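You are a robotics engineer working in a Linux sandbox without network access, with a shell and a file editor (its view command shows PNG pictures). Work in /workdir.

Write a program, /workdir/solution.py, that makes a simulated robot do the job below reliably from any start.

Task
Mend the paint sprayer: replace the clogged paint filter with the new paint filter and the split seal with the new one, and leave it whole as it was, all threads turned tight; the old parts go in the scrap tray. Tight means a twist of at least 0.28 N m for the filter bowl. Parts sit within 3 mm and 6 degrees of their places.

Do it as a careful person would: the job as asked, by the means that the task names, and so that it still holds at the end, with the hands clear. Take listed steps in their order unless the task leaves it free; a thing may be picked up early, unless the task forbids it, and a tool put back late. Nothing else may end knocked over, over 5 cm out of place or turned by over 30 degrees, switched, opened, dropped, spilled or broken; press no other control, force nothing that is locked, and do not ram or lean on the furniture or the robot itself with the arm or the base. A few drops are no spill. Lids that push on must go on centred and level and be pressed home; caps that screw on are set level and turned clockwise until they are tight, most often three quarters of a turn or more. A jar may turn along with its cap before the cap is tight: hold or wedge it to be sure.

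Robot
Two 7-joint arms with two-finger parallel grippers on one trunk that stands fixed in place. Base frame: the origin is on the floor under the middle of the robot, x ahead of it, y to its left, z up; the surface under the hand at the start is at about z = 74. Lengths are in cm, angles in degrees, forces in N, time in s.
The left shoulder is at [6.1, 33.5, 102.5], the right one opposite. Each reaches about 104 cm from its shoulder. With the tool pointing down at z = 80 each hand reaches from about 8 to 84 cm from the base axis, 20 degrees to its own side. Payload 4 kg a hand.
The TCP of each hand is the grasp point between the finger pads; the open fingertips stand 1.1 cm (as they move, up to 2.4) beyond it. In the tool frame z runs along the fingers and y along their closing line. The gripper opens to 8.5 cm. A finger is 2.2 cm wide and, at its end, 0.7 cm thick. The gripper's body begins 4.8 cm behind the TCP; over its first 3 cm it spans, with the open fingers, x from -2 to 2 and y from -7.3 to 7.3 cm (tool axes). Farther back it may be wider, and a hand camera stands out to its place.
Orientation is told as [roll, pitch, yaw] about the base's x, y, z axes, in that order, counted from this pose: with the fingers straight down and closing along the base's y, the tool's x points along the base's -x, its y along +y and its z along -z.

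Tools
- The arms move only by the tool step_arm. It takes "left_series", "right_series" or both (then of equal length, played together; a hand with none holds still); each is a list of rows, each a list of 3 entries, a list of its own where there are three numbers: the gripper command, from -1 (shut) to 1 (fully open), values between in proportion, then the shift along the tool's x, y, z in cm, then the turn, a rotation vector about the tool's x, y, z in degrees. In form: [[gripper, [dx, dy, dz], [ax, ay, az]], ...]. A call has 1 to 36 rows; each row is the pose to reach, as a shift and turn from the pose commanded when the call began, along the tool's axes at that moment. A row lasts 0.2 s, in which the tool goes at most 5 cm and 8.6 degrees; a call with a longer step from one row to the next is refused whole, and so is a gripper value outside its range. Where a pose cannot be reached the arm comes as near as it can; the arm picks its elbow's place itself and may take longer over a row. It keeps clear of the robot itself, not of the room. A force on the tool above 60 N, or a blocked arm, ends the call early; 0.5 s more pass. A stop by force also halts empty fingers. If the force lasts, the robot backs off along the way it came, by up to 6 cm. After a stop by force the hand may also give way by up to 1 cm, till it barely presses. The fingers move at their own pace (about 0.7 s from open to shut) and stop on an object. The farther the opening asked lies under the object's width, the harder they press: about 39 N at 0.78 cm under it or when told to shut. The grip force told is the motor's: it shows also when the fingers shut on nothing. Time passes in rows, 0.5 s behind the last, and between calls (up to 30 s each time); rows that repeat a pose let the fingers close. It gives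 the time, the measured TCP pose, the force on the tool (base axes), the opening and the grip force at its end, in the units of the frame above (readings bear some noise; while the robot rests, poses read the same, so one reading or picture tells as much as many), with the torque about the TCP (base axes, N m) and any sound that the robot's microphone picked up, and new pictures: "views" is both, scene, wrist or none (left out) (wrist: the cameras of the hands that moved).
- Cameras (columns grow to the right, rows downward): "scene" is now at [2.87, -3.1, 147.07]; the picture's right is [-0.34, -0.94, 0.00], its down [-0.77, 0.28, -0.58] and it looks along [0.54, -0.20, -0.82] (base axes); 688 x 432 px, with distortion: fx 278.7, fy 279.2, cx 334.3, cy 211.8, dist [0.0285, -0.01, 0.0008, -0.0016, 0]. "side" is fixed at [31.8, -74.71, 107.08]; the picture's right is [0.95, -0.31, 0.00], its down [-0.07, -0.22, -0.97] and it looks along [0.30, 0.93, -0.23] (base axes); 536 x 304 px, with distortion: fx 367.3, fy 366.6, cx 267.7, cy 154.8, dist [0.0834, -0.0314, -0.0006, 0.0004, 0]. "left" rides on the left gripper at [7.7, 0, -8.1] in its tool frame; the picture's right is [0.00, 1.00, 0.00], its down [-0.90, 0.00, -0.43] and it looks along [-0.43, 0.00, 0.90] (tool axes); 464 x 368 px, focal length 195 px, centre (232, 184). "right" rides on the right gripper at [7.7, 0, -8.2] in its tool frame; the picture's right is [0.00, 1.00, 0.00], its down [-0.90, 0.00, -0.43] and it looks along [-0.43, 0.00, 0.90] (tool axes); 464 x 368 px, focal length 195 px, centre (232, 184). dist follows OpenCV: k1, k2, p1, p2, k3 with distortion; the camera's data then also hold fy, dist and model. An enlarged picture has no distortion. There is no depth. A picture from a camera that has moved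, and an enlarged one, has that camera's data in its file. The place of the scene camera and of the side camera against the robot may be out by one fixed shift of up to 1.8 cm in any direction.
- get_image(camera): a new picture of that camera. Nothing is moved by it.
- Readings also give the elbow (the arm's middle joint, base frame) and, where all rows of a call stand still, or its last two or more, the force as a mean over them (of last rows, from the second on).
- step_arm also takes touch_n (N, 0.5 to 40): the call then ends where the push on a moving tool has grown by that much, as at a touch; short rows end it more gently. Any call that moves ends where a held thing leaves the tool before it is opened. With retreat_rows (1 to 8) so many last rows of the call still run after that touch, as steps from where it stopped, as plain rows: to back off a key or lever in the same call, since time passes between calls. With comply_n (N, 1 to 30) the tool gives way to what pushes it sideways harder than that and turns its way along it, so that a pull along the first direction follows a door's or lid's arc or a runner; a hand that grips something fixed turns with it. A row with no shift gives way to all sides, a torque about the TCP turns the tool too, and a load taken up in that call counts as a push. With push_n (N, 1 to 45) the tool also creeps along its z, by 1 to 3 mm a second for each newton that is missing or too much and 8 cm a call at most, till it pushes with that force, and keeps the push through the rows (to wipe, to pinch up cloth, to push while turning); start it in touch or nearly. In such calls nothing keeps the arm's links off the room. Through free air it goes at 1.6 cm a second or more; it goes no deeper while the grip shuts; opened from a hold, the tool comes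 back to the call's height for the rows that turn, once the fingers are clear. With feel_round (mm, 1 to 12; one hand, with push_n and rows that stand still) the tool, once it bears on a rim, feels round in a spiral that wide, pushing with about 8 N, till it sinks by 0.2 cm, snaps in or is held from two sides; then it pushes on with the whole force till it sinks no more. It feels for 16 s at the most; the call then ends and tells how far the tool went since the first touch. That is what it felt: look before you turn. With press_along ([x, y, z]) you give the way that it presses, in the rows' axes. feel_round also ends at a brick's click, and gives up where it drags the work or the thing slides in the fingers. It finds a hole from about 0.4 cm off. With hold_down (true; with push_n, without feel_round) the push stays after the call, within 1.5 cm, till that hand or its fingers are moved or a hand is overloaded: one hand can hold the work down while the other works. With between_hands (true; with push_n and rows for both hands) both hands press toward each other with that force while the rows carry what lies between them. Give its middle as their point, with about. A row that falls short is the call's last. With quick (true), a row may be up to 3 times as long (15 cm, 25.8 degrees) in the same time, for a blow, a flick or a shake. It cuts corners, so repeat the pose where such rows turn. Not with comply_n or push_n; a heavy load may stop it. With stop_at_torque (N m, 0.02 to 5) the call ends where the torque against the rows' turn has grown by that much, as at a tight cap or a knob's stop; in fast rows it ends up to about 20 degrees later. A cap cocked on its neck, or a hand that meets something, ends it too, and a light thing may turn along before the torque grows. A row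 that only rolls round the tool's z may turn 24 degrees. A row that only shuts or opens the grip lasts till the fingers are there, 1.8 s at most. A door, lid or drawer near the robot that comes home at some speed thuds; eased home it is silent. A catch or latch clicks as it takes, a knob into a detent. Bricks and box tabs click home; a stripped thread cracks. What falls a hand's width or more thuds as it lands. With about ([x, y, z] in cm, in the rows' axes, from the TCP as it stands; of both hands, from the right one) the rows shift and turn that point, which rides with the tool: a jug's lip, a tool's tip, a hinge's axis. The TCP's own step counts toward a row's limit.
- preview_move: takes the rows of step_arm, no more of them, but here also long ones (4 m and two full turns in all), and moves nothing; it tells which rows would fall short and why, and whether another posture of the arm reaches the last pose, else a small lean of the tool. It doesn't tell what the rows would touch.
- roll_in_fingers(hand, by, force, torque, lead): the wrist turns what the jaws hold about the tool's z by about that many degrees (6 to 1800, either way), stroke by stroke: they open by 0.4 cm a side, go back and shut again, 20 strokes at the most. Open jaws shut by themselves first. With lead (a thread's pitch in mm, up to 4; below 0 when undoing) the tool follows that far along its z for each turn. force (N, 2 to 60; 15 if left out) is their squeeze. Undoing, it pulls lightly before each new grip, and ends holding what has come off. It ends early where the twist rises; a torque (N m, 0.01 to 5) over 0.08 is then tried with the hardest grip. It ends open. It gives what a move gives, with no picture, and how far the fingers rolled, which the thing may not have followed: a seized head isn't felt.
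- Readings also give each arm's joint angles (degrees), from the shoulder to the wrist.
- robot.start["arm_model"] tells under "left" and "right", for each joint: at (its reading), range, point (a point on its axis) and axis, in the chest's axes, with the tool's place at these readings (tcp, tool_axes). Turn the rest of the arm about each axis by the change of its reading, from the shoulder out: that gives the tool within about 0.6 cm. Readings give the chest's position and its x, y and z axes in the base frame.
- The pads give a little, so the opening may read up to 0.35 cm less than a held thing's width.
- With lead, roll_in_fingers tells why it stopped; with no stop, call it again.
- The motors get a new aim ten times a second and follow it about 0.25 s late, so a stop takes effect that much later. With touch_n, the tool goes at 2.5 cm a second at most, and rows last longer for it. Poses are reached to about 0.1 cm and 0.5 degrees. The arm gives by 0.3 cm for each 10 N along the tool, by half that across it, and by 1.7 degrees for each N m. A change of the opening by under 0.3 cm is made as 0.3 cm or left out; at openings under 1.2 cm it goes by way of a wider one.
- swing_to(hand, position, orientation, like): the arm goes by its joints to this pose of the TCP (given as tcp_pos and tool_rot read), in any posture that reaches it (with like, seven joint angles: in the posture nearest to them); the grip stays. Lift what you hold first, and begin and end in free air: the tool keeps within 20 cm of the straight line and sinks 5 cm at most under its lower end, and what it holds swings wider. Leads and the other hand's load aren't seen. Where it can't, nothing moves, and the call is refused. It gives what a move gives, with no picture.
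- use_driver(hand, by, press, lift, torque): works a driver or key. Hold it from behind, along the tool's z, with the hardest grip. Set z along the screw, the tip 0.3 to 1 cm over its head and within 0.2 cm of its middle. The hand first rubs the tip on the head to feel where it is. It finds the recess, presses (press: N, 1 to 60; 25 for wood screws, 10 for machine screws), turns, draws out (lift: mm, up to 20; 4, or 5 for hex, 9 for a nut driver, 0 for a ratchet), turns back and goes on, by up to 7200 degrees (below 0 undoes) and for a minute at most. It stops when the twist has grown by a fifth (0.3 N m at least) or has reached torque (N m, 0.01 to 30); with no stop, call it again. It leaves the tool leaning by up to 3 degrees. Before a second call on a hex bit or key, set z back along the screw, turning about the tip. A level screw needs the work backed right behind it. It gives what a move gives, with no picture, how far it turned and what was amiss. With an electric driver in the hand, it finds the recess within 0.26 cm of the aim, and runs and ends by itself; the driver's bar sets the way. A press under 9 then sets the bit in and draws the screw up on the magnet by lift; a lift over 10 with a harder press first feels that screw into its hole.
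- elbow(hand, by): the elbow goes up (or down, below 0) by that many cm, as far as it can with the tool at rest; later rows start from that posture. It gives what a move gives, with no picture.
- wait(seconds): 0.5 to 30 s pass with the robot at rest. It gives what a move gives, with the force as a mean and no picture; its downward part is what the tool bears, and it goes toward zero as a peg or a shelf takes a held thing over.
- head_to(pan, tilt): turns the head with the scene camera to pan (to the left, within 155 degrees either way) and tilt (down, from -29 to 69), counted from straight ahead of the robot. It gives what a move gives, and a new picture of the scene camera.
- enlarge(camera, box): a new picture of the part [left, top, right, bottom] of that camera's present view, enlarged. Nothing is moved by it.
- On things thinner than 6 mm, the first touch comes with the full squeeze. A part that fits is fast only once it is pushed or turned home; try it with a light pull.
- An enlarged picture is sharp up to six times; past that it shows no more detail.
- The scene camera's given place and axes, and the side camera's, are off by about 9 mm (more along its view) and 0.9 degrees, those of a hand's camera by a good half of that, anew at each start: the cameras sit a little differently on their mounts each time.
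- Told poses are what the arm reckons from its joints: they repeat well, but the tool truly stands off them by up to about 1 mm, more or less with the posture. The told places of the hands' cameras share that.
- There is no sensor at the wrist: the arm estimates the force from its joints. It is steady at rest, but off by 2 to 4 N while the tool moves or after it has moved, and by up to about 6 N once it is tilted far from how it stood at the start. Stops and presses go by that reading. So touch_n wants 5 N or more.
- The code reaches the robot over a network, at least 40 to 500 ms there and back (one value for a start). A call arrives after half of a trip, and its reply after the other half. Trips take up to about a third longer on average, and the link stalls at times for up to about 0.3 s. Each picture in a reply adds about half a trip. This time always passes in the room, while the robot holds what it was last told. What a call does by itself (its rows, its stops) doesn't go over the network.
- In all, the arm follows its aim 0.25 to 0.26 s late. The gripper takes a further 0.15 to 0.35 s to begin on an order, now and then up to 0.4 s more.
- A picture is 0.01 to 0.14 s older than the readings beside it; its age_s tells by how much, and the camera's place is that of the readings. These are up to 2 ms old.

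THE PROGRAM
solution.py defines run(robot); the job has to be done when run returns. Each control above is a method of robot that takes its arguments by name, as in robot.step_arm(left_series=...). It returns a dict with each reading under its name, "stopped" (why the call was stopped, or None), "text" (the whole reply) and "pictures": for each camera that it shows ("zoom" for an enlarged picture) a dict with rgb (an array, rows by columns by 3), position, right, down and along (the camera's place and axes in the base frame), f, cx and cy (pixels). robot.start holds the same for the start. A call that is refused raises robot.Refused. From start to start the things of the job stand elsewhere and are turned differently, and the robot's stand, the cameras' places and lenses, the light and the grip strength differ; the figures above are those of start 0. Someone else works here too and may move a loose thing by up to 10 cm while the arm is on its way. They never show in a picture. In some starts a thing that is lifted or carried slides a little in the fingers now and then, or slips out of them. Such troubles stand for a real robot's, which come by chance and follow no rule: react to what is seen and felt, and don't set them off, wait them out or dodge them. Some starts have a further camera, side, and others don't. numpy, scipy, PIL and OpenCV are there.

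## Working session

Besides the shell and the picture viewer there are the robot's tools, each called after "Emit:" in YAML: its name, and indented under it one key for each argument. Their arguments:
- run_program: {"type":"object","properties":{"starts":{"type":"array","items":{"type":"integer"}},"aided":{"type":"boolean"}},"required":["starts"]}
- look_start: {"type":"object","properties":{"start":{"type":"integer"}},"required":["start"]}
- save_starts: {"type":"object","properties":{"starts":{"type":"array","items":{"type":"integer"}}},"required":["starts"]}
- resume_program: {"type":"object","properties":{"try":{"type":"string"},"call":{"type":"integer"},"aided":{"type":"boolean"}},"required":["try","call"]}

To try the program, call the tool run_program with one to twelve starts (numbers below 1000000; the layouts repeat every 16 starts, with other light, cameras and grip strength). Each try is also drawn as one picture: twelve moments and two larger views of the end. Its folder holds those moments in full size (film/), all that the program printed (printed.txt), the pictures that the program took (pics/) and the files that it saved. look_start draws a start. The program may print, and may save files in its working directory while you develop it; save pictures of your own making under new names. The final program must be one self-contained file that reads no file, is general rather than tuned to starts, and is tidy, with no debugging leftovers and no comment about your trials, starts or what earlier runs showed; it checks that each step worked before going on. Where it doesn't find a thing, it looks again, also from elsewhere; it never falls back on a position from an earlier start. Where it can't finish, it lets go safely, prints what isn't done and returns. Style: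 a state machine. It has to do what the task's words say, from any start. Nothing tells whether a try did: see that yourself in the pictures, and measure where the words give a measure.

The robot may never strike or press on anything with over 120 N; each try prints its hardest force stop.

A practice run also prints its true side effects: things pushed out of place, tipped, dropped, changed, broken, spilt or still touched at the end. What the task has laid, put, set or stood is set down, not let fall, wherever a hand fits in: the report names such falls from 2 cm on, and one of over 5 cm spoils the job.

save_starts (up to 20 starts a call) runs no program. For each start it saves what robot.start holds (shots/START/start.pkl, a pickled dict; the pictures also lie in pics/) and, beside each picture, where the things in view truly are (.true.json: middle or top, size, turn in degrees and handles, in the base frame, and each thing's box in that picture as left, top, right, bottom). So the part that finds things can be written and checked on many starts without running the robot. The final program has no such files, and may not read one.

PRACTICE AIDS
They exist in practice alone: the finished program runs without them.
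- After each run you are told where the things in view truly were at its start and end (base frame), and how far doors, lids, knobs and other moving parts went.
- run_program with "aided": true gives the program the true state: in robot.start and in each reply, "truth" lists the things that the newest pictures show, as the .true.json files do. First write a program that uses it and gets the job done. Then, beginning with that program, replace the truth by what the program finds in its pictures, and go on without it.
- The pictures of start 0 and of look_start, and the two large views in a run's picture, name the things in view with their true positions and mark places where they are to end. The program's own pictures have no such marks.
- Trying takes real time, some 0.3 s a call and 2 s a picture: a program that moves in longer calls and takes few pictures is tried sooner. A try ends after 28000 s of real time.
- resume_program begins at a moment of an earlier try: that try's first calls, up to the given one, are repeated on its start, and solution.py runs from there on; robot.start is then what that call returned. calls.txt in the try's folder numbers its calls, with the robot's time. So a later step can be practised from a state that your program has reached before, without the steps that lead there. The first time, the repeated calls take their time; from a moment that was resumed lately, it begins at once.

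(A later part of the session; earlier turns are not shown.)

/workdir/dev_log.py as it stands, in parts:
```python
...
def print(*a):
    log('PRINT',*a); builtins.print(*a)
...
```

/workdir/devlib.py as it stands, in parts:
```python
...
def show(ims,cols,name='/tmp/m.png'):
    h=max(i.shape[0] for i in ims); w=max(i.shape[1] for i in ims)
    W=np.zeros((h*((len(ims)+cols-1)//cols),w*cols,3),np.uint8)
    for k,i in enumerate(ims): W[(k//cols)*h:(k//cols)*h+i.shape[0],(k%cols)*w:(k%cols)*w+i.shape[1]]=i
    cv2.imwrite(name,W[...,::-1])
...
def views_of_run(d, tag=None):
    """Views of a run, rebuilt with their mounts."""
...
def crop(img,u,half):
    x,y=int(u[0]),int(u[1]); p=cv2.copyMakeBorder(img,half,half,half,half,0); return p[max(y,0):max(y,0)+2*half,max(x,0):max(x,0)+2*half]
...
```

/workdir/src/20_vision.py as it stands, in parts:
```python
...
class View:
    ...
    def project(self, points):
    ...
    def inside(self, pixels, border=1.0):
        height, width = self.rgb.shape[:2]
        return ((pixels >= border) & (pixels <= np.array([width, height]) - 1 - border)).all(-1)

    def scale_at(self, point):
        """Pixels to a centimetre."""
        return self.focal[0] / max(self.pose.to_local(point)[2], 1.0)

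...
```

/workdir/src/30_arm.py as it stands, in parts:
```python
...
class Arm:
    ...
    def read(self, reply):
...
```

```bash
cd /workdir && cat src/52_find2.py src/60_work.py
```

```text
# ---------------------------------------------------------------- the cameras and the fixtures

def solve_mount(views, marks, centre):
    """The camera's mount and the ring's middle, from the pixels at which the views show it."""
    def misses(x):
        for view in views:
            view.remount(x[:6])
        off = [(view.project(x[6:]) - mark) / view.scale_at(x[6:]) / 0.05 for view, mark in zip(views, marks)]
        return np.concatenate(off + [x[:6] / MOUNT_SPREAD, (x[6:] - centre) / [3.0, 3.0, 0.2]])

    fit = least_squares(misses, np.concatenate([np.zeros(6), centre]))
    return fit.x[:6], fit.x[6:], np.abs(misses(fit.x)[:2 * len(views)]).max() * 0.05


def refine_mount(views, mount, centre):
    """The same from the ring's whole outline."""
    def model(x, view):
        view.remount(x[:6])
        return ring_edge(view.pose.p, seal_at("new seal", x[6:]))

    numbers, _ = fit_edges(views, "orange", model, np.concatenate([mount, centre]),
                           np.concatenate([MOUNT_SPREAD, [1.0, 1.0, 0.1]]), (0.2, 0.1, 0.05))
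    return numbers[:6], numbers[6:]


def spot_gearboxes(view):
    """The middles and headings of the green patches that have the gearbox's size, the best first."""
    found, chosen = [], []
    for patch in itertools.chain(*(view.patches("green", cooling) for cooling in (0.0, 0.06, 0.12, -0.06))):
        middle, long, short, heading = footprint(view, patch, BENCH_Z + 10.5)
        filled = len(patch) / max(cv2.contourArea(cv2.convexHull(patch.astype(np.float32))), 1)
        if 7.0 < short and long < 19.0 and filled > 0.6 and np.hypot(*middle[:2]) < FARTHEST:
            found.append((abs(short - 9.5) + 6 * max(1 - filled, 0), middle, heading))
    for _, middle, heading in sorted(found, key=lambda entry: entry[0]):
        if all(flat_distance(middle, other) > 5.0 for other, _ in chosen):
            chosen.append((middle, heading))
    return chosen


def fit_level_box(view, layer, pose, corners, rounding, reaches):
    """A level box's pose fitted near a guess, and the share of its outline that the picture bears out."""
    def pose_of(x):
        return level_pose([x[0], x[1], pose.p[2]], x[2])

    numbers, shares = fit_edges([view], layer, lambda x, _: box_edge(view.pose.p, Box("", pose_of(x), *corners), rounding),
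                                [*pose.p[:2], heading_of(pose.R[:, 0])], [3.0, 3.0, 15.0], reaches)
    return pose_of(numbers), shares[0]


def find_disc(view, near, rims, half, step=0.12):
    """The middle of some level rims (radius, depth), sought within half of near, and how well they show."""
    edge = join_edges([circle_edge(near - UP * depth, UP, radius, 40) for radius, depth in rims])
    shifts = level_grid(half, step)
    scores = match_edge(view, edge, shifts, 0.6 * step)
    return near + shifts[scores.argmax()], scores.max()


def find_sprayer(view):
    """The pose of the sprayer, with its bowl on, from a view from above; or None."""
    corners = np.array(SPRAYER_BOXES["gearbox"])
    for middle, heading in spot_gearboxes(view)[:2]:
        found = []
        for quarter in range(4):
            R = turn(UP * (heading + 90 * quarter))
            guess = Pose(at_height(middle - R @ corners.mean(0), BENCH_Z), R)
            pose, share = fit_level_box(view, "green", guess, corners, GEARBOX_ROUNDING, (1.5, 0.7, 0.3))
            top, score = find_disc(view, pose.p + UP * (BOWL_HOME + BOWL_LENGTH), CAP_RIMS[:2], 1.2)
            found.append((score * (share > 0.4), pose, top))
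        _, pose, top = max(found, key=lambda entry: entry[0])
        bowl, share = measure_bowl(view, bowl_at(top - UP * BOWL_LENGTH / 2), 0.2, 0.1, 0.01)
        log('bowl share',round(share,2),bowl.end(1))
        if share > 0.58:
            swing = heading_of(pose.to_world(corners.mean(0)) - bowl.centre) - heading_of(corners.mean(0))
            return level_pose(at_height(bowl.centre, BENCH_Z), swing)
    return None


def find_block(view, ring):
    """The pose of the block on whose peg the ring lies, or None."""
    top = np.array([(x, y, BLOCK_BOX[1][2]) for x in np.arange(3.0, 8.6, 0.5) for y in (-2.3, -1.9, 1.9, 2.3)])
    poses = [level_pose(at_height(ring, BENCH_Z), heading) for heading in range(0, 360, 4)]
    pixels = view.project(np.array([pose.to_world(top) for pose in poses]))
    brightness = np.where(view.inside(pixels), sample(view.layer("colour")[..., 1], pixels), 0).mean(1)
    pose, share = fit_level_box(view, "colour", poses[brightness.argmax()], BLOCK_BOX, 0.05, (0.5, 0.2))
    return pose if share > 0.45 and flat_distance(pose.p, ring) < 0.8 else None


def spot_tray(view):
    """A rough pose of the red tray, or None."""
    for patch in view.patches("red")[:3]:
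        middle, long, short, heading = footprint(view, patch, BENCH_Z + TRAY_HEIGHT - 0.7)
        if 8.0 < short and 11.0 < long < 20.0:
            return level_pose(at_height(middle, BENCH_Z), heading)
    return None


def find_tray(view):
    guess = spot_tray(view)
    if guess is None:
        return None
    pose, share = fit_level_box(view, "red", guess, TRAY_BOX, 0.2, (1.5, 0.7, 0.3))
    return pose if share > 0.55 else None


def neck_edge(eye, foot, covered):
    """The rims of the neck; covered leaves out those under the seal."""
    parts = [circle_edge(foot + UP * height, UP, radius, 48) for radius, height in NECK_TOP_RIMS]
    for radius, height in () if covered else NECK_SIDE_RIMS:
        points, tangents, out, _ = circle_edge(foot + UP * height, UP, radius, 48)
        parts.append((points, tangents, out, out @ unit(at_height(eye - foot, 0)) > 0.1))
    return join_edges(parts)


def measure_neck(view, foot, covered, half=0.5):
    """The foot of the open neck, sought level within half of a guess, and how much of it shows."""
    points, tangents, out, shown = neck_edge(view.pose.p, foot, covered)
    shown = shown & view.sees(points)
    if shown.sum() < 40:
        return foot, 0.0
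    shifts = level_grid(half, 0.04)
    foot = foot + shifts[match_edge(view, (points, tangents, out, shown), shifts, 0.03).argmax()]
    numbers, shares = fit_edges([view], "colour", lambda x, _: neck_edge(view.pose.p, foot + [*x, 0], covered),
                                [0, 0], [0.1, 0.1], (0.06, 0.04))
    return foot + [*numbers, 0], shares[0]


def plain_room(view, centre, half, solids):
    """Places on the bench round centre, and how far plain bench shows round each.

    The bench's colour is taken from beside the solids that stand on it."""
    step = 0.4
    image, places, shown = level_map(view, view.layer("colour"), at_height(centre, BENCH_Z), half, step)
    shown &= view.sees(places)
    apart = np.min([solid.distance(places) for solid in solids], axis=0)
    sure = shown & (apart > 1.5) & (apart < 6.0)
    sure[sure] = in_sight(view.pose.p, places[sure], solids)
    if sure.sum() < 100:
        return places, np.zeros(shown.shape)
    light = image.mean(2)
    tint = image - light[..., None]
    grain = np.hypot(*np.gradient(cv2.GaussianBlur(light, (0, 0), 0.8)))
    plain = (shown & (np.linalg.norm(tint - np.median(tint[sure], axis=0), axis=2) < 0.1)
             & (np.abs(light - np.median(light[sure]) - 0.05) < 0.4) & (grain < 0.05))
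    plain = cv2.medianBlur(np.pad(plain, 2).astype(np.uint8), 3)
    room = cv2.distanceTransform(plain, cv2.DIST_L2, 5)[2:-2, 2:-2] * step
    _, patches = cv2.connectedComponents((room > 0.7).astype(np.uint8))
    return places, room * np.isin(patches, np.flatnonzero(np.bincount(patches[sure]) > 20))

# ---------------------------------------------------------------- looking round

class Looker:
    """Brings the cameras to where they are needed, and finds things with them."""

    def __init__(self, robot):
        self.robot = robot
        self.bench = Bench()
        self.planner = Planner(self.bench)
        self.arms = [Arm(robot, "right"), Arm(robot, "left")]
        self.bench.claim([arm.pose.p for arm in self.arms])
        self.early_views = []

    def park(self, arm):
        if np.linalg.norm(arm.pose.p - arm.rest.p) > 1.5:
            arm.go(self.planner.route(arm, arm.rest))
        arm.unwind()

    def travel(self, arm, goal):
        for other in self.arms:
            if other is not arm:
                self.park(other)
        arm.go(self.planner.route(arm, goal))
        arm.check_hold()

    def views(self, point, radius, count=3, whole=False, slope=0.0):
        """Pictures of the space round a point, each from another side."""
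        arms = [arm for arm in self.arms if arm.load is not None] or self.arms
        eyes = self.planner.eyes_over(point, radius, (0, 0.3, 0.55))
        marks = rim(point, UP, 0.4 * radius, 6)[0]
        solids = [solid for solid in self.bench.solids() if solid.top() > point[2] + 1 and solid.distance(point) > 0]
        costs = [4 * np.mean(~in_sight(eye, marks, solids, 1.5))
                 + 2 * abs(flat_distance(eye, point) / (eye - point)[2] - slope) for eye in eyes]
        options = [(cost, arm, pose, k) for arm in arms
                   for cost, pose, k in self.planner.viewpoints(arm, point, radius, eyes)]
        for _ in range(count if options else 0):
            _, arm, pose, k = min(options, key=lambda o: o[0] + costs[o[3]] + self.planner.effort(o[1], o[2]))
            costs = [cost + 0.15 * max(35 - angle_between(eye - point, eyes[k] - point), 0)
                     for cost, eye in zip(costs, eyes)]
            self.travel(arm, pose)
            view = arm.look(None if whole else ball(point, radius))
            view.aim, view.span = point, radius + (7.0 if whole else 0.0)
            yield view

    def overviews(self):
        """Pictures that together cover the bench."""
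        for x, y in ((6, -6), (-8, -4), (14, -14), (-4, 16), (14, 4), (-4, -22), (8, 28)):
            yield from self.views(self.bench.sprayer.to_world([x, y, 2.0]), 15.0, 1, whole=True)

    def see(self, view, guesses, loose=True):
        """The part at the guess that the picture bears out best, or None."""
        fits = []
        for guess in guesses:
            if guess.name == "old seal" and self.bench.at_home(guess):
                foot, share = measure_neck(view, self.bench.sprayer.p, True)
                seal = self.bench.home(guess.name, foot)
                fits.append((seal, min(share + 0.2, 2 * cracks_of(view, seal))))
            else:
                part, share = measure_part(view, guess, loose)
                if part.name == "old seal" and self.bench.on_neck(part):
                    share = min(share, 2 * cracks_of(view, part))
                fits.append((part, share))
        part, share = max(fits, key=lambda fit: fit[1], default=(None, 0))
        if part is not None: log('see',part.name,part.centre,part.axis,round(share,2),len(fits),'truth',_tr(part.name))
        return part if share > (0.55 if loose else 0.4) else None

    def guesses(self, view, name):
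        """Where in a picture a part may be: on the neck, on the peg, or where something like it has turned up."""
        bench = self.bench
        fixed = [bench.home(name)]
        if name == "bowl":
            fixed.append(fixed[0].placed(fixed[0].centre + UP * (THREAD_LENGTH + 0.4)))
        if name == "new seal":
            fixed.append(seal_at(name, bench.block.p + UP * (PEG_SHOULDER + SEAL_THICKNESS / 2)))
        spotted = [guess for guess in spot_part(view, name, view.aim, view.span)
                   if min(solid.distance(guess.centre + UP * 0.9) for solid in bench.solids()) > 0]
        if name != "new filter":
            spotted = [guess for guess in spotted if bench.in_tray(guess.centre)
                       or all(measure_part(early, guess, True)[1] < 0.55 for early in self.early_views)]
        return [guess for guess in fixed if flat_distance(guess.centre, view.aim) < view.span] + spotted

    def locate(self, name):
        """Looks for a missing part, where it may be and then all over the bench; tells whether it was found."""
        places = [at_height(place, BENCH_Z + 2) for place in self.bench.missing[name]]
        near = [self.views(place, 11.0, 2) for k, place in enumerate(places)
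                if all(flat_distance(place, other) > 6 for other in places[:k])]
        for view in itertools.chain(*near, self.overviews()):
            guess = self.see(view, self.guesses(view, name))
            for close in () if guess is None else self.views(guess.centre, guess.length / 2 + 3.0, 2, slope=0.45):
                part = self.see(close, [guess] + self.guesses(close, name))
                if part is not None:
                    self.bench.record(part)
                    return True
        return False

    def locate_tray(self, guess):
        """Measures the tray, near a guess or wherever it stands, and finds the old parts that should lie in it."""
        bench = self.bench
        scrap = [name for name in OLD_PARTS if name in bench.parts and bench.in_tray(bench.parts[name].centre)]
        for guess in itertools.chain([guess], map(spot_tray, self.overviews())):
            for view in () if guess is None else self.views(guess.p + UP * 2, 11.0, 2):
                tray = find_tray(view)
                if tray is not None:
                    bench.tray = tray
                    bench.claim(Box("tray", tray, *TRAY_BOX).surface(20.0))
                    for name in scrap:
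                        part = self.see(view, [spot for spot in spot_part(view, name, tray.p, TRAY_HALF)
                                               if bench.in_tray(spot.centre)])
                        if part is None:
                            bench.doubt(name, tray.p)
                        else:
                            bench.record(part)
                    return
        raise Setback("the scrap tray does not show")

    def free_places(self):
        """(cost, place) for clear spots of the bench, away from its front edge and from where the work goes on."""
        bench, solids = self.bench, self.bench.solids(["bench"])
        shun = [bench.sprayer.p, bench.tray.p] + [part.centre for part in bench.parts.values()]
        found = []
        for x, y in ((-2, 14), (6, -14), (-4, 4), (8, 22)):
            centre = bench.sprayer.to_world([x, y, 0.0])
            for view in self.views(centre, 15.0, 1, whole=True):
                places, room = plain_room(view, centre, 26.0, solids)
                places, room = places[::3, ::3].reshape(-1, 3), room[::3, ::3].ravel()
                for solid in solids:
                    room = np.minimum(room, np.min([solid.distance(places + UP * h) for h in (0.5, 5.0)], axis=0))
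                near = np.min([np.linalg.norm((places - point)[:, :2], axis=1) for point in shun], axis=0)
                behind = places[:, 0] - bench.front
                cost = (np.maximum(6.0 - room, 0) + 0.3 * np.maximum(17.0 - near, 0)
                        + 0.05 * np.linalg.norm(places - bench.sprayer.p, axis=1)
                        + 0.15 * np.maximum(bench.outside(places), 0) + 0.25 * np.maximum(9.0 - behind, 0))
                usable = (room > 4.2) & (behind > 0) & (bench.outside(places) < 12.0)
                found += zip(cost[usable], places[usable])
            if sum(cost < 5.0 for cost, _ in found) > 3:
                break
        chosen = []
        for cost, place in sorted(found, key=lambda entry: entry[0]):
            if len(chosen) < 6 and all(flat_distance(place, other) > 3.0 for _, other in chosen):
                chosen.append((cost, place))
        if not chosen:
            raise Setback("no clear spot shows on the bench")
        return chosen


def first_found(finder, views):
    """What the finder makes of the first view in which it finds anything, or None."""
    return next((found for found in map(finder, views) if found is not None), None)


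# ---------------------------------------------------------------- handwork

class Worker(Looker):
    """Taking, fitting and setting down, with whichever arm suits."""

    def __init__(self, robot):
        super().__init__(robot)
        self.handled = None         # the part that a hand is on its way to, or busy with

    def reach_for(self, name, targets, rises=(HOVER, HOVER), grips=None):
        """Brings an open hand round a part, in a grip that suits one of the targets.

        Gives the arm, and the part in its frame."""
        self.handled, part = name, self.bench.parts[name]
        ends = [part] + ([part.placed(part.centre, -part.axis)] if part.axis[2] < 0.5 and name != "bowl" else [])
        plan = self.planner.best_grip(self.arms, ends, grips or GRIPS[name], targets, rises)
        if plan is None:
            raise Setback(f"no hand fits round the {name}")
        arm, load, pose, part = plan
        arm.set_opening(2 * part.radius + (2.4 if name == "bowl" else FINGER_ROOM))
        self.travel(arm, pose.shifted(UP * HOVER))
        view = arm.look(np.concatenate([ball(part.end(end), part.radius + 1.2) for end in (1, -1)]))
        seen = self.see(view, [part], loose=False)
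        if seen is None or flat_distance(seen.centre, part.centre) > 0.8:
            raise Setback(f"the {name} is not where it was")
        seen = seen.placed(at_height(seen.centre, part.centre[2]), part.axis if part.axis[2] > 0.5 else seen.axis)
        self.bench.parts[name] = seen
        pose = aligned(pose, load, seen)
        arm.settle(pose.shifted(UP * HOVER), 0.05)
        if arm.feel(-UP * HOVER, 9.0, 0.5):
            raise Setback(f"the fingers met something on their way to the {name}")
        arm.settle(pose, 0.05)
        return arm, load

    def take(self, name, targets, rise=HOVER, grips=None):
        """Picks a part up; gives the arm. rise is how high it will have to hover at the target."""
        arm, load = self.reach_for(name, targets, (HOVER, rise), grips)
        if fingertip(2 * load.radius) - load.centre[2] < SEAL_THICKNESS / 2 and "seal" in name:
            arm.set_opening(2 * load.radius + 0.7)
            arm.feel(-UP * 0.8, 5.0, 0.1)
            load = load_for(load, 0, SEAL_THICKNESS / 2)
        arm.set_opening(2 * load.radius - SQUEEZE)
        arm.load = load
        arm.check_hold()
        self.lift(arm, HOVER)
        return arm

    def lift(self, arm, rise):
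        if arm.feel(UP * 1.5, 15.0, 0.3):
            arm.check_hold()
            raise Setback(f"the {arm.load.name} does not come free")
        self.bench.parts.pop(arm.load.name, None)
        arm.shift(UP * (rise - 1.5), 1.5)
        arm.check_hold()

    def hover_over(self, arm, targets, rise=HOVER):
        """Carries the load to above the best of the targets; gives the pose that has it there."""
        _, pose, _ = self.planner.best_pose(arm, arm.load, targets, rise)
        if pose is None:
            raise Setback(f"the hand cannot bring the {arm.load.name} to its place")
        self.travel(arm, pose.shifted(UP * rise))
        return pose

    def lower(self, arm, pose, beyond):
        """Goes straight down to the pose, gently, till a touch; gives how far above the pose that was."""
        gap = arm.pose.p[2] - pose.p[2]
        if gap < 1.6 or not arm.feel(-UP * (gap - 1.3), 7.0, 0.45):
            arm.settle(pose.shifted(UP * 1.3))
            if not arm.feel(-UP * (1.3 + beyond), 6.0, 0.12):
                raise Setback(f"nothing bears the {arm.load.name}")
        arm.check_hold()
        return arm.pose.p[2] - pose.p[2]

    def release(self, arm):
        part, arm.load = arm.load.carried(arm.pose), None
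        self.bench.record(part)
        arm.set_opening(2 * part.radius + FINGER_ROOM)
        arm.shift(UP * HOVER, 1.0)

    def confirm(self, arm, name):
        """Looks at a part that the hand has just left."""
        part = self.bench.parts[name]
        view = arm.look(np.concatenate([ball(part.end(end), part.radius + 1.4) for end in (1, -1)]))
        seen = self.see(view, [part])
        if seen is None:
            self.bench.doubt(name)
        else:
            self.bench.record(seen)
        self.handled = None

    def rest_places(self, part):
        """(cost, target) for a part on clear spots of the bench."""
        places = self.free_places()
        if "seal" in part.name:
            return [(cost, part.placed(place + UP * SEAL_RELEASE)) for cost, place in places]
        targets = [(cost, part.placed(place + UP * part.length / 2)) for cost, place in places]
        if part.name == "old filter":
            targets += [(cost, part.placed(place + UP * part.radius, way)) for cost, place in places[:2]
                        for way in ([1, 0, 0], [-1, 0, 0])]
        return targets

    def put_aside(self, arm, targets):
        """Sets the load down at one of the targets on the bench."""
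        name = arm.load.name
        for _ in range(3):
            pose = self.hover_over(arm, targets)
            if self.lower(arm, pose, 2.5) < 1.0 or name != "bowl":
                self.release(arm)
                self.confirm(arm, name)
                return
            taken = arm.load.carried(pose).centre
            targets = [(cost, target) for cost, target in targets if flat_distance(target.centre, taken) > 2.0]
            arm.shift(UP * HOVER, 1.0)
        raise Setback(f"the {name} met something before it was down")

    def fit(self, arm, rise, tolerance):
        """Lowers the load on to the neck till it is at its depth."""
        name = arm.load.name
        short = UP * (THREAD_LENGTH if name == "bowl" else 0.0)

        def target_at(foot):
            return self.bench.home(name, foot + short)

        pose = self.hover_over(arm, [(0, target_at(self.bench.sprayer.p))], rise)
        for along, across in FIT_NUDGES:
            self.stand_aside(arm, pose.shifted(UP * rise))
            foot = self.sight(arm)
            way = unit(at_height(arm.pose.R[:, 0], 0))
            pose = aligned(pose, arm.load, target_at(foot + tolerance * (along * way + across * np.cross(UP, way))))
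            arm.settle(pose.shifted(UP * rise), 0.05)
            gap = self.lower(arm, pose, 0.9)
            log('fit gap',name,round(gap,2),'foot',foot,'nudge',along,across)
            if 0.3 < gap < 1.6:
                arm.feel_round(4)
                arm.check_hold()
                gap = arm.pose.p[2] - pose.p[2]
                log('after feel_round',round(gap,2),arm.pose.p-pose.p,arm.force)
            if gap < 0.35:
                return
            self.lift(arm, max(rise - gap, 1.6))
        raise Setback(f"the {name} does not go home")

    def stand_aside(self, arm, hover):
        """Steps back from above the neck till the load no longer hides it from the camera."""
        away = unit(at_height(self.bench.sprayer.p - arm.eye(hover), 0))
        marks = rim(self.bench.neck(NECK_TOP), UP, 1.5, 12)[0]
        body = body_of(arm.opening, arm.load)

        def cost(pose):
            hidden = ~in_sight(arm.eye(pose), marks, hand_boxes(pose, arm.opening) + [arm.load.carried(pose)])
            return (10 * hidden.mean() + arm.strain(pose) + 0.3 * self.planner.risk([pose], body)
                    + 0.1 * np.linalg.norm(pose.p - hover.p))

        pose = min((hover.shifted(away * back + UP * up) for back in range(5) for up in (0, 1.5)), key=cost)
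        arm.go(straight(arm.pose, pose, 1.5))
        arm.check_hold()

    def sight(self, arm):
        """Measures the load in the fingers and, in the same picture, the neck; gives the neck's foot."""
        bench, load = self.bench, arm.load.carried(arm.pose)
        points = [ball(load.end(end), load.radius + 0.7) for end in (1, -1)] + [ball(bench.neck(NECK_SEAT), 2.8)]
        view = arm.look(np.concatenate(points), past_load=False)
        load = self.see(view, [arm.load.carried(view.tool)])
        if load is None:
            raise Setback(f"the {arm.load.name} does not show in the fingers")
        arm.load = load.carried(view.tool.inverse())
        view.blockers.append(load)
        if load.name == "bowl":
            view.blockers.append(bench.home("new filter"))
            seal, share = measure_part(view, bench.home("new seal"), False)
            foot = at_height(seal.centre, BENCH_Z)
        else:
            foot, share = measure_neck(view, bench.sprayer.p, load.name == "new filter")
        log('sight',load.name,arm.load.centre,arm.load.axis,'neck',foot,round(share,2))
        return foot if share > 0.45 and flat_distance(foot, bench.sprayer.p) < 0.6 else bench.sprayer.p

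    def free_hand(self, arm):
        """Gets a hand out of whatever it was doing: what it holds is set down, or let go where it is fast."""
        arm.follow([arm.pose])
        if arm.holding() and not arm.feel(UP * 1.5, 15.0, 0.3):
            self.bench.parts.pop(arm.load.name, None)
            self.put_aside(arm, self.rest_places(arm.load))
        elif arm.load is not None:
            self.bench.doubt(arm.load.name, arm.load.carried(arm.pose).centre)
            width, arm.load = 2 * arm.load.radius, None
            arm.set_opening(width + FINGER_ROOM)
        try:
            self.park(arm)
        except Setback:
            arm.follow(self.planner.climb(arm, arm.pose, body_of(arm.opening) - UP * 0.0))
            arm.shift(UP * max(arm.rest.p[2] - arm.pose.p[2], 0.5))
            arm.swing_to_rest()
```

```bash
cd /workdir && cat src/70_job.py dev_log.py dev_job.py dev_drop.py build.sh resume.sh ed.py devlib.py
```

```text
# ---------------------------------------------------------------- the job

class Job(Worker):
    """The state machine. Each state is a method that checks its own result and names the next state."""

    def __init__(self, robot):
        super().__init__(robot)
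        self.gearbox = self.ring = self.rough_tray = None
        self.charted = False
        self.tight = True

    def run(self, state="survey"):
        tries = collections.Counter()
        while state != "end":
            tries[state] += 1
            if tries[state] > MOST_TRIES.get(state, 4):
                state = "give_up"
            log('STATE',state); _snap(self,state)
            try:
                state = getattr(self, state)()
            except (Setback, self.robot.Refused) as setback:
                print(f"{state}: {setback}")
                state = "end" if state == "give_up" else "recover"
        undone = [text for _, text in self.open_steps()]
        print("Not done: " + "; ".join(undone) + "." if undone else "The sprayer is mended.")

    def open_steps(self):
        """(state, what is amiss) for all that is still to do, in order."""
        if not self.charted:
            return [("survey", "the sprayer and its parts were not found")]
        bench = self.bench

        def scrapped(name):
            return name in bench.parts and bench.in_tray(bench.parts[name].centre)

        def fitted(name):
            return name in bench.parts and bench.at_home(bench.parts[name])

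        steps = [(scrapped("old filter"), "scrap_filter", "the clogged filter is not in the tray"),
                 (scrapped("old seal"), "scrap_seal", "the split seal is not in the tray"),
                 (fitted("new seal"), "fit_seal", "the new seal is not fitted"),
                 (fitted("new filter"), "fit_filter", "the new filter is not fitted"),
                 ("bowl" in bench.parts and bench.on_neck(bench.parts["bowl"]), "put_on_bowl", "the bowl is not on"),
                 (self.tight, "tighten_bowl", "the bowl is not tight")]
        return [(state, text) for done, state, text in steps if not done]

    # -- choosing the next step

    def decide(self):
        bench = self.bench
        if not self.charted:
            return "survey"
        if bench.missing:
            return "find_part"
        if any(name not in bench.parts for name in ("bowl", "new seal", "new filter")):
            return "give_up"
        gone = [state for name, state in zip(OLD_PARTS, ("scrap_filter", "scrap_seal")) if name not in bench.parts]
        steps = [state for state, _ in self.open_steps() if state not in gone]
        if bench.on_neck(bench.parts["bowl"]) and ("fit_seal" in steps or "fit_filter" in steps):
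            return "take_off_bowl"
        return steps[0] if steps else "inspect"

    def recover(self):
        """Frees the hands, and has the part that was being handled looked for again."""
        for arm in sorted(self.arms, key=lambda arm: arm.load is None):
            self.free_hand(arm)
        if self.handled is not None:
            self.bench.doubt(self.handled)
            self.handled = None
        return "decide"

    def find_part(self):
        name = next(iter(self.bench.missing))
        if not self.locate(name):
            print(f"The {name} does not show anywhere.")
            del self.bench.missing[name]
        return "decide"

    def give_up(self):
        """Lets go of what is held on whatever lies under it, and takes the hands away."""
        for arm in self.arms:
            if arm.holding():
                arm.feel(UP * (BENCH_Z - arm.pose.p[2]), 7.0, 0.45)
                self.release(arm)
        for arm in self.arms:
            self.free_hand(arm)
        return "end"

    # -- getting to know the bench

    def survey(self):
        """Finds the sprayer and the new seal roughly, with the head's camera."""
        for arm in self.arms:
            self.park(arm)
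        for pan, tilt in (self.robot.start["head pan, tilt"], (0, 52), (25, 50), (-25, 50), (50, 50), (-50, 50)):
            scene = View(self.robot.head_to(pan=pan, tilt=tilt)["pictures"]["scene"])
            for gearbox, _ in spot_gearboxes(scene)[:3]:
                level = at_height(gearbox, BENCH_Z + PEG_SHOULDER + SEAL_THICKNESS / 2)
                close = View(enlarged(self.robot, "scene", scene, rim(level, UP, 33.0, 8)[0]))
                for ring in spot_rings(close, "new seal", level, 33.0):
                    if np.hypot(*ring.centre[:2]) < FARTHEST:
                        self.gearbox, self.ring, self.rough_tray = gearbox, ring.centre, spot_tray(scene)
                        self.bench.clear_ground()
                        self.bench.claim(np.concatenate([ball(gearbox, 5.0), ball(ring.centre, 3.0)]))
                        return "calibrate"
        raise Setback("the sprayer and the new seal do not show")

    def calibrate(self):
        """Measures how each hand's camera sits on its mount, from views of the new seal."""
        for arm in self.arms[::-1]:
            views, marks, centre, worst = [], [], self.ring, np.inf
            for pose in self.planner.calibration_poses(arm, centre):
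                self.travel(arm, pose)
                view = arm.look(ball(centre, 5.0 if views else 8.0))
                for guess in spot_rings(view, "new seal", centre, 3.0 if views else 6.0)[:1]:
                    seal, share = fit_part(view, guess, ring_edge, [1] * 5, (0.3, 0.15, 0.07, 0.04))
                    if share > 0.5:
                        views.append(view)
                        marks.append(view.project(seal.centre))
                        arm.mount, centre, worst = solve_mount(views, marks, self.ring)
            if len(views) < 4 or worst > 0.2:
                arm.mount = np.zeros(6)
                raise Setback(f"the views of the {arm.side} camera do not agree")
            arm.mount, centre = refine_mount(views, arm.mount, centre)
            log('mount',arm.side,arm.mount,centre,len(views),round(worst,3))
            self.ring = at_height(centre, self.ring[2])
        return "chart"

    def chart(self):
        """Measures where everything stands."""
        bench = self.bench
        block = first_found(lambda view: find_block(view, self.ring), self.views(self.ring, 11.0))
        between = at_height(self.gearbox + 6.0 * unit(self.ring - self.gearbox), BENCH_Z + 12.0)
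        sprayer = first_found(find_sprayer, self.views(between, 13.0, 4))
        if sprayer is None or block is None:
            raise Setback("the sprayer or the seal's block does not show")
        bench.sprayer, bench.block = sprayer, block
        bench.parts = {name: bench.home(name) for name in ("bowl", *OLD_PARTS)}
        bench.parts["new seal"] = seal_at("new seal", self.ring)
        bench.clear_ground()
        bench.claim(np.concatenate([solid.surface(20.0) for solid in bench.solids(["bench"])]))
        self.locate_tray(self.rough_tray)
        bench.front = bench.ground[:, 0].min()
        self.early_views = list(itertools.islice(self.overviews(), 4))
        spots = [guess.centre for view in self.early_views for guess in [self.see(view, spot_new_filter(view))] if guess]
        bench.doubt("new filter", *spots[:1])
        self.charted = True
        return "decide"

    # -- the steps

    def take_off_bowl(self):
        bench = self.bench
        targets = self.rest_places(bench.parts["bowl"])
        raised = bench.parts["bowl"].centre[2] - bench.home("bowl").centre[2]
        undone = max(raised - 0.2, 0) / THREAD_LENGTH * THREAD_DEGREES
        arm, load = self.reach_for("bowl", targets, (BOWL_RISE, HOVER))
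        self.tight = False
        for _ in range(8):
            rolled, stop = arm.roll_part(-max(THREAD_DEGREES + 40 - undone, 120))
            undone += rolled
            if undone > THREAD_DEGREES or "come off" in stop:
                arm.set_opening(2 * CAP_RADIUS - SQUEEZE)
                pose = arm.pose
                if not arm.feel(UP * 1.2, 12.0, 0.15):
                    break
                log('still fast',arm.pose.p-pose.p,arm.force)
                arm.go([pose])
        else:
            arm.set_opening(FULL_OPENING)
            raise Setback("the bowl does not come off its thread")
        arm.load = load
        self.lift(arm, BOWL_RISE - 1.0)
        self.sight(arm)
        self.put_aside(arm, targets)
        return "decide"

    def scrap_filter(self):
        return self.scrap("old filter")

    def scrap_seal(self):
        return self.scrap("old seal")

    def scrap(self, name):
        arm = self.take(name, self.tray_places(name))
        pose = self.hover_over(arm, self.tray_places(name))
        tray, share = fit_level_box(arm.look(), "red", self.bench.tray, TRAY_BOX, 0.2, (0.8, 0.4, 0.2))
        log('tray',round(share,2),round(flat_distance(tray.p, self.bench.tray.p),2))
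        if share < 0.68 or flat_distance(tray.p, self.bench.tray.p) > 0.8:
            self.locate_tray(self.bench.tray)
            pose = self.hover_over(arm, self.tray_places(name))
        self.lower(arm, pose, 2.5)
        self.release(arm)
        self.handled = None
        self.locate_tray(self.bench.tray)
        return "decide"

    def tray_places(self, name):
        """(cost, target) for an old part in the tray: the filter lies along a wall if a hand can lay it so."""
        tray, places = self.bench.tray, []
        for side in range(0, 360, 90):
            frame = Pose(tray.p + UP * TRAY_FLOOR, tray.R @ turn(UP * side))
            if name == "old filter":
                places += [(0, filter_at(name, frame.to_world([-1.6, y, FILTER_RADIUS]), frame.R[:, 0])) for y in (-1.3, 1.3)]
                places.append((25, filter_at(name, frame.to_world([2.0, 2.0, FILTER_LENGTH / 2]))))
            else:
                places += [(0, seal_at(name, frame.to_world([3.0, y, SEAL_RELEASE]))) for y in (-1.0, 0.0, 1.0)]
        others = [part for part in self.bench.parts.values() if part.name != name]
        gaps = [min(other.distance(target.surface(1.0)).min() for other in others) for _, target in places]
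        return [(cost + 2 * max(2.0 - gap, 0), target) for (cost, target), gap in zip(places, gaps) if gap > 0.4]

    def fit_seal(self):
        return self.fit_new("new seal", 0.09)

    def fit_filter(self):
        return self.fit_new("new filter", 0.16)

    def fit_new(self, name, tolerance):
        bench = self.bench
        arm = self.take(name, [(0, bench.home(name))])
        self.fit(arm, HOVER, tolerance)
        self.release(arm)
        self.confirm(arm, name)
        if name in bench.parts and bench.at_home(bench.parts[name]):
            bench.parts[name] = bench.home(name)
        return "decide"

    def put_on_bowl(self):
        arm = self.take("bowl", [(0, self.bench.home("bowl", self.bench.neck(THREAD_LENGTH)))], BOWL_RISE)
        self.fit(arm, BOWL_RISE, 0.2)
        self.bench.parts["bowl"], arm.load = arm.load.carried(arm.pose), None
        return self.screw_down(arm)

    def tighten_bowl(self):
        arm, _ = self.reach_for("bowl", [(0, self.bench.home("bowl"))])
        return self.screw_down(arm)

    def screw_down(self, arm):
        """Turns the bowl till it bears the torque without turning, and looks whether it has come down to its place."""
        bench, turned, held = self.bench, 0.0, False
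        while not held and turned < 2 * THREAD_DEGREES:
            rolled, stop = arm.roll_part(1800, torque=TIGHT_TORQUE if turned < 1.3 * THREAD_DEGREES else LEAST_TORQUE)
            turned += max(rolled, 100)
            held = "twist" in stop and rolled < 15
        bench.parts["bowl"] = bench.home("bowl")
        arm.set_opening(FULL_OPENING)
        arm.shift(UP * HOVER, 1.0)
        self.confirm(arm, "bowl")
        if "bowl" in bench.parts and not bench.at_home(bench.parts["bowl"]):
            print("The bowl has not come down on its thread.")
            return "take_off_bowl"
        self.tight = held
        return "decide"

    def inspect(self):
        """A last look into the tray; then the hands go to rest."""
        self.locate_tray(self.bench.tray)
        if self.bench.missing:
            return "decide"
        for arm in self.arms:
            self.park(arm)
        return "end"


def run(robot):
    Job(robot).run()

# ================= dev only
import builtins, json, time as _time, traceback, pickle
_T0=_time.time()
np.set_printoptions(precision=2,suppress=True,linewidth=200)
def log(*a):
    with open('log.txt','a') as f: builtins.print(f'[{DEV.n:3d} {DEV.t:6.1f} {_time.process_time():5.1f}]',*a,file=f)
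def print(*a):
    log('PRINT',*a); builtins.print(*a)
class DEV:
    n=0; t=0.0; truth={}; robot=None
class Tap:
    def __init__(s,robot): s._r=robot; s.start=robot.start; s.Refused=robot.Refused; s._truth(robot.start); DEV.robot=s
    def _truth(s,o):
        for x in o.get('truth') or []:
            if 'size' in x and 'centre' in x: DEV.truth[x['name']]=x
    def __getattr__(s,k):
        f=getattr(s._r,k)
        def g(**kw):
            DEV.n+=1
            o=f(**kw); DEV.t=o.get('time',DEV.t); s._truth(o)
            if k in('roll_in_fingers',) or (o.get('stopped') and 'as much as was asked' not in o['stopped']) or 'out of reach' in o['text'] or 'sound' in o['text'] or 'heard' in o['text']:
                log(k,{a:b for a,b in kw.items() if 'series' not in a},'->',[l for l in o['text'].split('\n') if not l.startswith(('left_','right_','chest','head','time')) and 'joints allow' not in l and 'truth' not in l[:12]][:4])
            return o
        return g
_look=Arm.look
def look(self,points=None,**k):
    v=_look(self,points,**k); v.n=DEV.n
    import sys
    tag='/'.join(sys._getframe(k).f_code.co_name for k in (3,2,1))
    with open('views.jsonl','a') as f: f.write(json.dumps(dict(n=DEV.n,tag=tag,side=self.side,mount=list(self.mount),opening=self.opening,tool=[v.tool.p.tolist(),v.tool.R.tolist()],pos=v.told.p.tolist(),f=v.focal[0],
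        load=None if self.load is None else [self.load.name,self.load.centre.tolist(),self.load.axis.tolist()],truth=DEV.truth))+'\n')
    return v
Arm.look=look
def _tr(n):
    k={'bowl':'filter bowl','new filter':'new paint filter','old filter':'clogged paint filter','old seal':'split seal'}.get(n,n); t=DEV.truth.get(k)
    return None if t is None else (t['centre'],t['tilt'])
_bg=Planner.best_grip
def best_grip(self,arms,parts,*a):
    r=_bg(self,arms,parts,*a)
    if r: log('GRIP',parts[0].name,r[0].side,'slant',round(np.degrees(np.arcsin(r[1].axis[0]))),'at',r[2].p,'lean',np.round(split_attitude(r[2].R)[0][:2]),'hd',round(split_attitude(r[2].R)[1]),'posture',np.round(r[0].posture(r[2]),1),'risk',round(self.risk([r[2]],body_of(2*r[1].radius+FINGER_ROOM),[r[1].name]),1),'part',r[3].centre,'truth',_tr(parts[0].name))
    return r
Planner.best_grip=best_grip
_ho=Worker.hover_over
def hover_over(self,arm,*a):
    r=_ho(self,arm,*a); t=arm.load.carried(r); log('HOVER',arm.load.name,t.centre,t.axis,'lean',np.round(split_attitude(r.R)[0][:2]),'hd',round(split_attitude(r.R)[1]),'posture',np.round(arm.posture(r),1),'risk',round(self.planner.risk([r],body_of(2*arm.load.radius+FINGER_ROOM)),1),'open',arm.opening); return r
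Worker.hover_over=hover_over
_lo=Worker.lower
def lower(self,arm,*a):
    r=_lo(self,arm,*a); log('LOWER gap',round(r,2),'F',arm.force,'open',arm.opening); return r
Worker.lower=lower
def run(robot):
    try: Job(Tap(robot)).run()
    except Exception: log(traceback.format_exc()); raise

def _snap(job,state):
    if state in('decide','survey'): return
    for a in job.arms: a.robot=None
    r,job.robot=job.robot,None
    with open(f'snap_{DEV.n}_{state}.pkl','wb') as f: pickle.dump(_plain(job.__dict__),f)
    job.robot=r
    for a in job.arms: a.robot=r
def _plain(o,memo=None):
    memo={} if memo is None else memo
    if id(o) in memo: return memo[id(o)]
    if type(o).__name__ in('Pose','Box','Cylinder','Arm','Bench','Planner','View'):
        d=memo[id(o)]={'__cls':type(o).__name__}; d.update({k:({} if k=='layers' else _plain(v,memo)) for k,v in o.__dict__.items()}); return d
    if isinstance(o,dict) and type(o) is dict: return {k:_plain(v,memo) for k,v in o.items()}
    if isinstance(o,(list,tuple)): return type(o)(_plain(v,memo) for v in o)
    if isinstance(o,dict): return dict(o)
    return o
def _live(o,memo):
    if isinstance(o,dict) and '__cls' in o:
        if id(o) not in memo:
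            x=memo[id(o)]=object.__new__(globals()[o['__cls']]); x.__dict__.update({k:_live(v,memo) for k,v in o.items() if k!='__cls'})
        return memo[id(o)]
    if isinstance(o,dict): return {k:_live(v,memo) for k,v in o.items()}
    if isinstance(o,(list,tuple)): return type(o)(_live(v,memo) for v in o)
    return o
_go=Looker.travel
def travel(self,arm,goal):
    _go(self,arm,goal); m=arm.posture(arm.pose)
    if arm.joints[5]<15 or abs(m[2]-arm.roll)>35 or abs(arm.joints[4])>110: log('POSTURE',arm.side,arm.pose.p,arm.joints,np.round(m))
Looker.travel=travel
RESUME=None
def run(robot):
    try:
        if RESUME is None: job=Job(Tap(robot)); job.run()
        else:
            job=object.__new__(Job); job.__dict__.update(_live(pickle.loads(RESUME[0]),{})); job.robot=Tap(robot); DEV.n=RESUME[2]
            for a in job.arms: a.robot=job.robot
            job.run(RESUME[1])
    except Exception: log(traceback.format_exc()); raise

# ===== dev: lets go of parts on purpose
DROPS=[]   # (name, nth carry, fraction or None for random, lean)
STOP_AFTER_LOCATE=False
_seen=collections.Counter()
_tv=Looker.travel
def travel(self,arm,goal):
    if arm.load is not None and np.linalg.norm(goal.p-arm.pose.p)>5:
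        name=arm.load.name; _seen[name]+=1
        for n,k,frac,lean in DROPS:
            if (n,k)==(name,_seen[name]):
                rng=np.random.default_rng(int(abs(sum(DEV.robot.start['left_joint angles'])*10))+len(n))
                for other in self.arms:
                    if other is not arm: self.park(other)
                poses=self.planner.route(arm,goal)
                f=rng.uniform(0.15,0.95) if frac is None else frac
                k=max(int(f*len(poses)),1)
                if k>4: arm.go(poses[:k-4]); poses=poses[k-4:]; k=4
                poses=poses[:k+2]
                if lean:
                    arm.go(poses[:k]); w=turn(UP*rng.uniform(0,360))[0]*lean
                    arm.go(straight(arm.pose,Pose(arm.pose.p+UP*1.0,turn(w)@arm.pose.R))); poses=[arm.pose]*3; k=1
                s=arm.pose; wide=(2*arm.load.radius+0.6)/FULL_OPENING*2-1
                rows=[[arm.grip if i<k-2 else wide,s.to_local(p.p).tolist(),turn_of(s.R.T@p.R).tolist()] for i,p in enumerate(poses)]
                arm.read(arm.robot.step_arm(**{arm.side+'_series':rows+rows[-1:]*2},views='none'))
                arm.follow([arm.pose],hold=3)
                log('DROPPED',name,round(f,2),arm.load.carried(arm.pose).centre)
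                raise Setback('dev drop')
    _tv(self,arm,goal)
Looker.travel=travel
_loc=Looker.locate
def locate(self,name):
    r=_loc(self,name); log('LOCATED',name,r,self.bench.parts[name].centre if r else '',self.bench.parts[name].axis if r else '','truth',_tr(name))
    if STOP_AFTER_LOCATE and _seen: raise SystemExit
    return r
Looker.locate=locate
#!/bin/bash
cd /workdir; cat src/*.py dev_log.py dev_job.py "$@" > solution.py; python -m pyflakes solution.py 2>/dev/null | head; python -c "import ast;ast.parse(open('solution.py').read())"; date
#!/bin/bash
# resume.sh RUN CALL [state] [extra files]
cd /workdir; f=$(ls runs/$1/snap_$2_*.pkl | head -1); st=${3:-$(basename $f .pkl | cut -d_ -f3-)}
python -c "print('RESUME=(%r,%r,%d)'%(open('$f','rb').read(),'$st',$2))" > /tmp/resume.py
./build.sh /tmp/resume.py "${@:4}"; echo $f $st
def sub(f,a,b):
    f='/workdir/'+f; s=open(f).read(); assert s.count(a)==1,(f,a[:60],s.count(a)); open(f,'w').write(s.replace(a,b))
def between(f,a,b,new):
    """replace from the start of a up to (not including) b"""
    f='/workdir/'+f; s=open(f).read(); assert s.count(a)==1,(f,a,s.count(a)); i=s.index(a); j=len(s) if b is None else s.index(b,i+len(a)); open(f,'w').write(s[:i]+new+s[j:])
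import pickle, json, glob, os, sys, time
from PIL import Image
for _f in sorted(glob.glob('/workdir/src/*.py')): exec(compile(open(_f).read(),_f,'exec'))
np.set_printoptions(precision=2,suppress=True,linewidth=170)
def draw(img,v,P,col=(0,255,0),s=1):
    for u in v.project(P):
        if np.all(np.abs(u)<5000): cv2.circle(img,(int(round(((u[0]+.5)*s-.5)*16)),int(round(((u[1]+.5)*s-.5)*16))),10,col,-1,cv2.LINE_AA,4)
def big(v,s): return cv2.resize(v.rgb,None,fx=s,fy=s,interpolation=cv2.INTER_CUBIC)
def show(ims,cols,name='/tmp/m.png'):
    h=max(i.shape[0] for i in ims); w=max(i.shape[1] for i in ims)
    W=np.zeros((h*((len(ims)+cols-1)//cols),w*cols,3),np.uint8)
    for k,i in enumerate(ims): W[(k//cols)*h:(k//cols)*h+i.shape[0],(k%cols)*w:(k%cols)*w+i.shape[1]]=i
    cv2.imwrite(name,W[...,::-1])
def wirebox(img,v,b,col=(255,255,0),s=1):
    C=b.pose.to_world(np.array(list(itertools.product(*zip(-b.half,b.half)))))
    if (v.pose.to_local(C)[:,2]<1).any(): return
    U=(v.project(C)+.5)*s-.5
    for i in range(8):
        for k in (1,2,4):
            if not i&k: cv2.line(img,tuple(np.round(U[i]).astype(int).tolist()),tuple(np.round(U[i|k]).astype(int).tolist()),col,1,cv2.LINE_AA)
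def load(path):
    j=json.load(open(path+'.json')); j['rgb']=np.array(Image.open(path+'.png').convert('RGB'))
    for k in ('position','right','down','along'): j[k]=np.array(j[k])
    return j
def truth_of(i):
    seen={}
    for f in glob.glob(f'/workdir/shots/{i}/pics/*.true.json'):
        for t in json.load(open(f))['things']:
            if 'centre' in t: seen[t['name']]=t
    return seen

def views_of_run(d, tag=None):
    """Views of a run, rebuilt with their mounts."""
    js=[(f[:-5],json.load(open(f))) for f in sorted(glob.glob(d+'/pics/*.json')) if 'true' not in f and 'scene' not in f and 'side' not in f]
    out=[]; k=0
    for l in open(d+'/views.jsonl'):
        r=json.loads(l)
        while k<len(js) and not (np.allclose(js[k][1]['position'],r['pos'],atol=.02) and abs(js[k][1]['f']-r['f'])<.2 and not js[k][0].endswith(('000_left','000_right'))): k+=1
        if k==len(js): break
        name=js[k][0]; k+=1
        if tag and tag not in r['tag']: continue
        v=View(load(name),np.array(r['mount'])); v.tool=Pose(*r['tool']); v.hand=hand_boxes(v.tool,r['opening']); v.blockers=list(v.hand); v.r=r; v.name=name; v.truth=r['truth']
        out.append(v)
    return out
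def crop(img,u,half):
    x,y=int(u[0]),int(u[1]); p=cv2.copyMakeBorder(img,half,half,half,half,0); return p[max(y,0):max(y,0)+2*half,max(x,0):max(x,0)+2*half]
def small(im,s): return cv2.resize(im,None,fx=s,fy=s,interpolation=cv2.INTER_AREA)
RUNS=['runs/016_start4']+sorted(glob.glob('runs/017_start*'),key=lambda d:int(d.split('start')[1]))
log=print
_tr=lambda n:None
def vw(r,m):
    v=View(r['pic'],m); v.tool=Pose(r['p'],Rotation.from_euler('xyz',r['rot'],degrees=True).as_matrix()@FINGERS_DOWN); v.hand=hand_boxes(v.tool,r['w']); v.blockers=list(v.hand); return v
```

```bash
cd /workdir && cat > t20.py <<'EOF'
exec(open('devlib.py').read())
ims=[]
for s in (0,1,2,3,5,7,8,11):
    d=glob.glob(f'runs/035_start{s}')[0]
    vs=views_of_run(d,'locate')
    t=None
    n=0
    for v in vs:
        t=v.truth.get('filter bowl')
        if t is None or t['centre'][2]>83: continue
        u=v.project(np.array(t['centre']))
        if v.inside(u,30) and n<3:
            n+=1
            sc=v.scale_at(np.array(t['centre']))
            c=crop(v.rgb,u,int(9*sc)); ims.append(cv2.resize(c,(250,250),interpolation=cv2.INTER_CUBIC))
            cv2.putText(ims[-1],f'{s} n{v.n if hasattr(v,"n") else v.r["n"]} {sc:.1f}',(3,14),0,.5,(255,0,0),1)
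    print(s,len(vs),t)
show(ims,6)
EOF
python t20.py
```

```text
0 7 {'name': 'filter bowl', 'centre': [67.5, -0.5, 76.6], 'size': [5.4, 5.4, 10.8], 'yaw': -84.0, 'tilt': 91, 'foot_top_z': [72.8, 80.5]}
1 9 {'name': 'filter bowl', 'centre': [49.5, 12.1, 76.6], 'size': [5.4, 5.4, 10.8], 'yaw': -89.0, 'tilt': 91, 'foot_top_z': [73.5, 79.8]}
2 11 {'name': 'filter bowl', 'centre': [62.3, 33.9, 76.6], 'size': [5.4, 5.4, 10.8], 'yaw': -83.0, 'tilt': 91, 'foot_top_z': [72.7, 80.5]}
3 9 {'name': 'filter bowl', 'centre': [64.9, 28.9, 76.6], 'size': [5.4, 5.4, 10.8], 'yaw': 103.0, 'tilt': 91, 'foot_top_z': [73.2, 80.0]}
5 11 {'name': 'filter bowl', 'centre': [49.7, -7.8, 78.4], 'size': [5.4, 5.4, 10.8], 'yaw': 15.0, 'tilt': 75, 'foot_top_z': [73.3, 83.5]}
7 9 {'name': 'filter bowl', 'centre': [79.9, 16.6, 76.6], 'size': [5.4, 5.4, 10.8], 'yaw': 64.0, 'tilt': 91, 'foot_top_z': [72.7, 80.6]}
8 5 {'name': 'filter bowl', 'centre': [70.2, 33.4, 77.6], 'size': [5.4, 5.4, 10.8], 'yaw': -8.0, 'tilt': 79, 'foot_top_z': [73.5, 81.8]}
11 9 {'name': 'filter bowl', 'centre': [51.3, 31.9, 79.4], 'size': [5.4, 5.4, 10.8], 'yaw': -103.0, 'tilt': 0, 'foot_top_z': [74.0, 84.8]}
```

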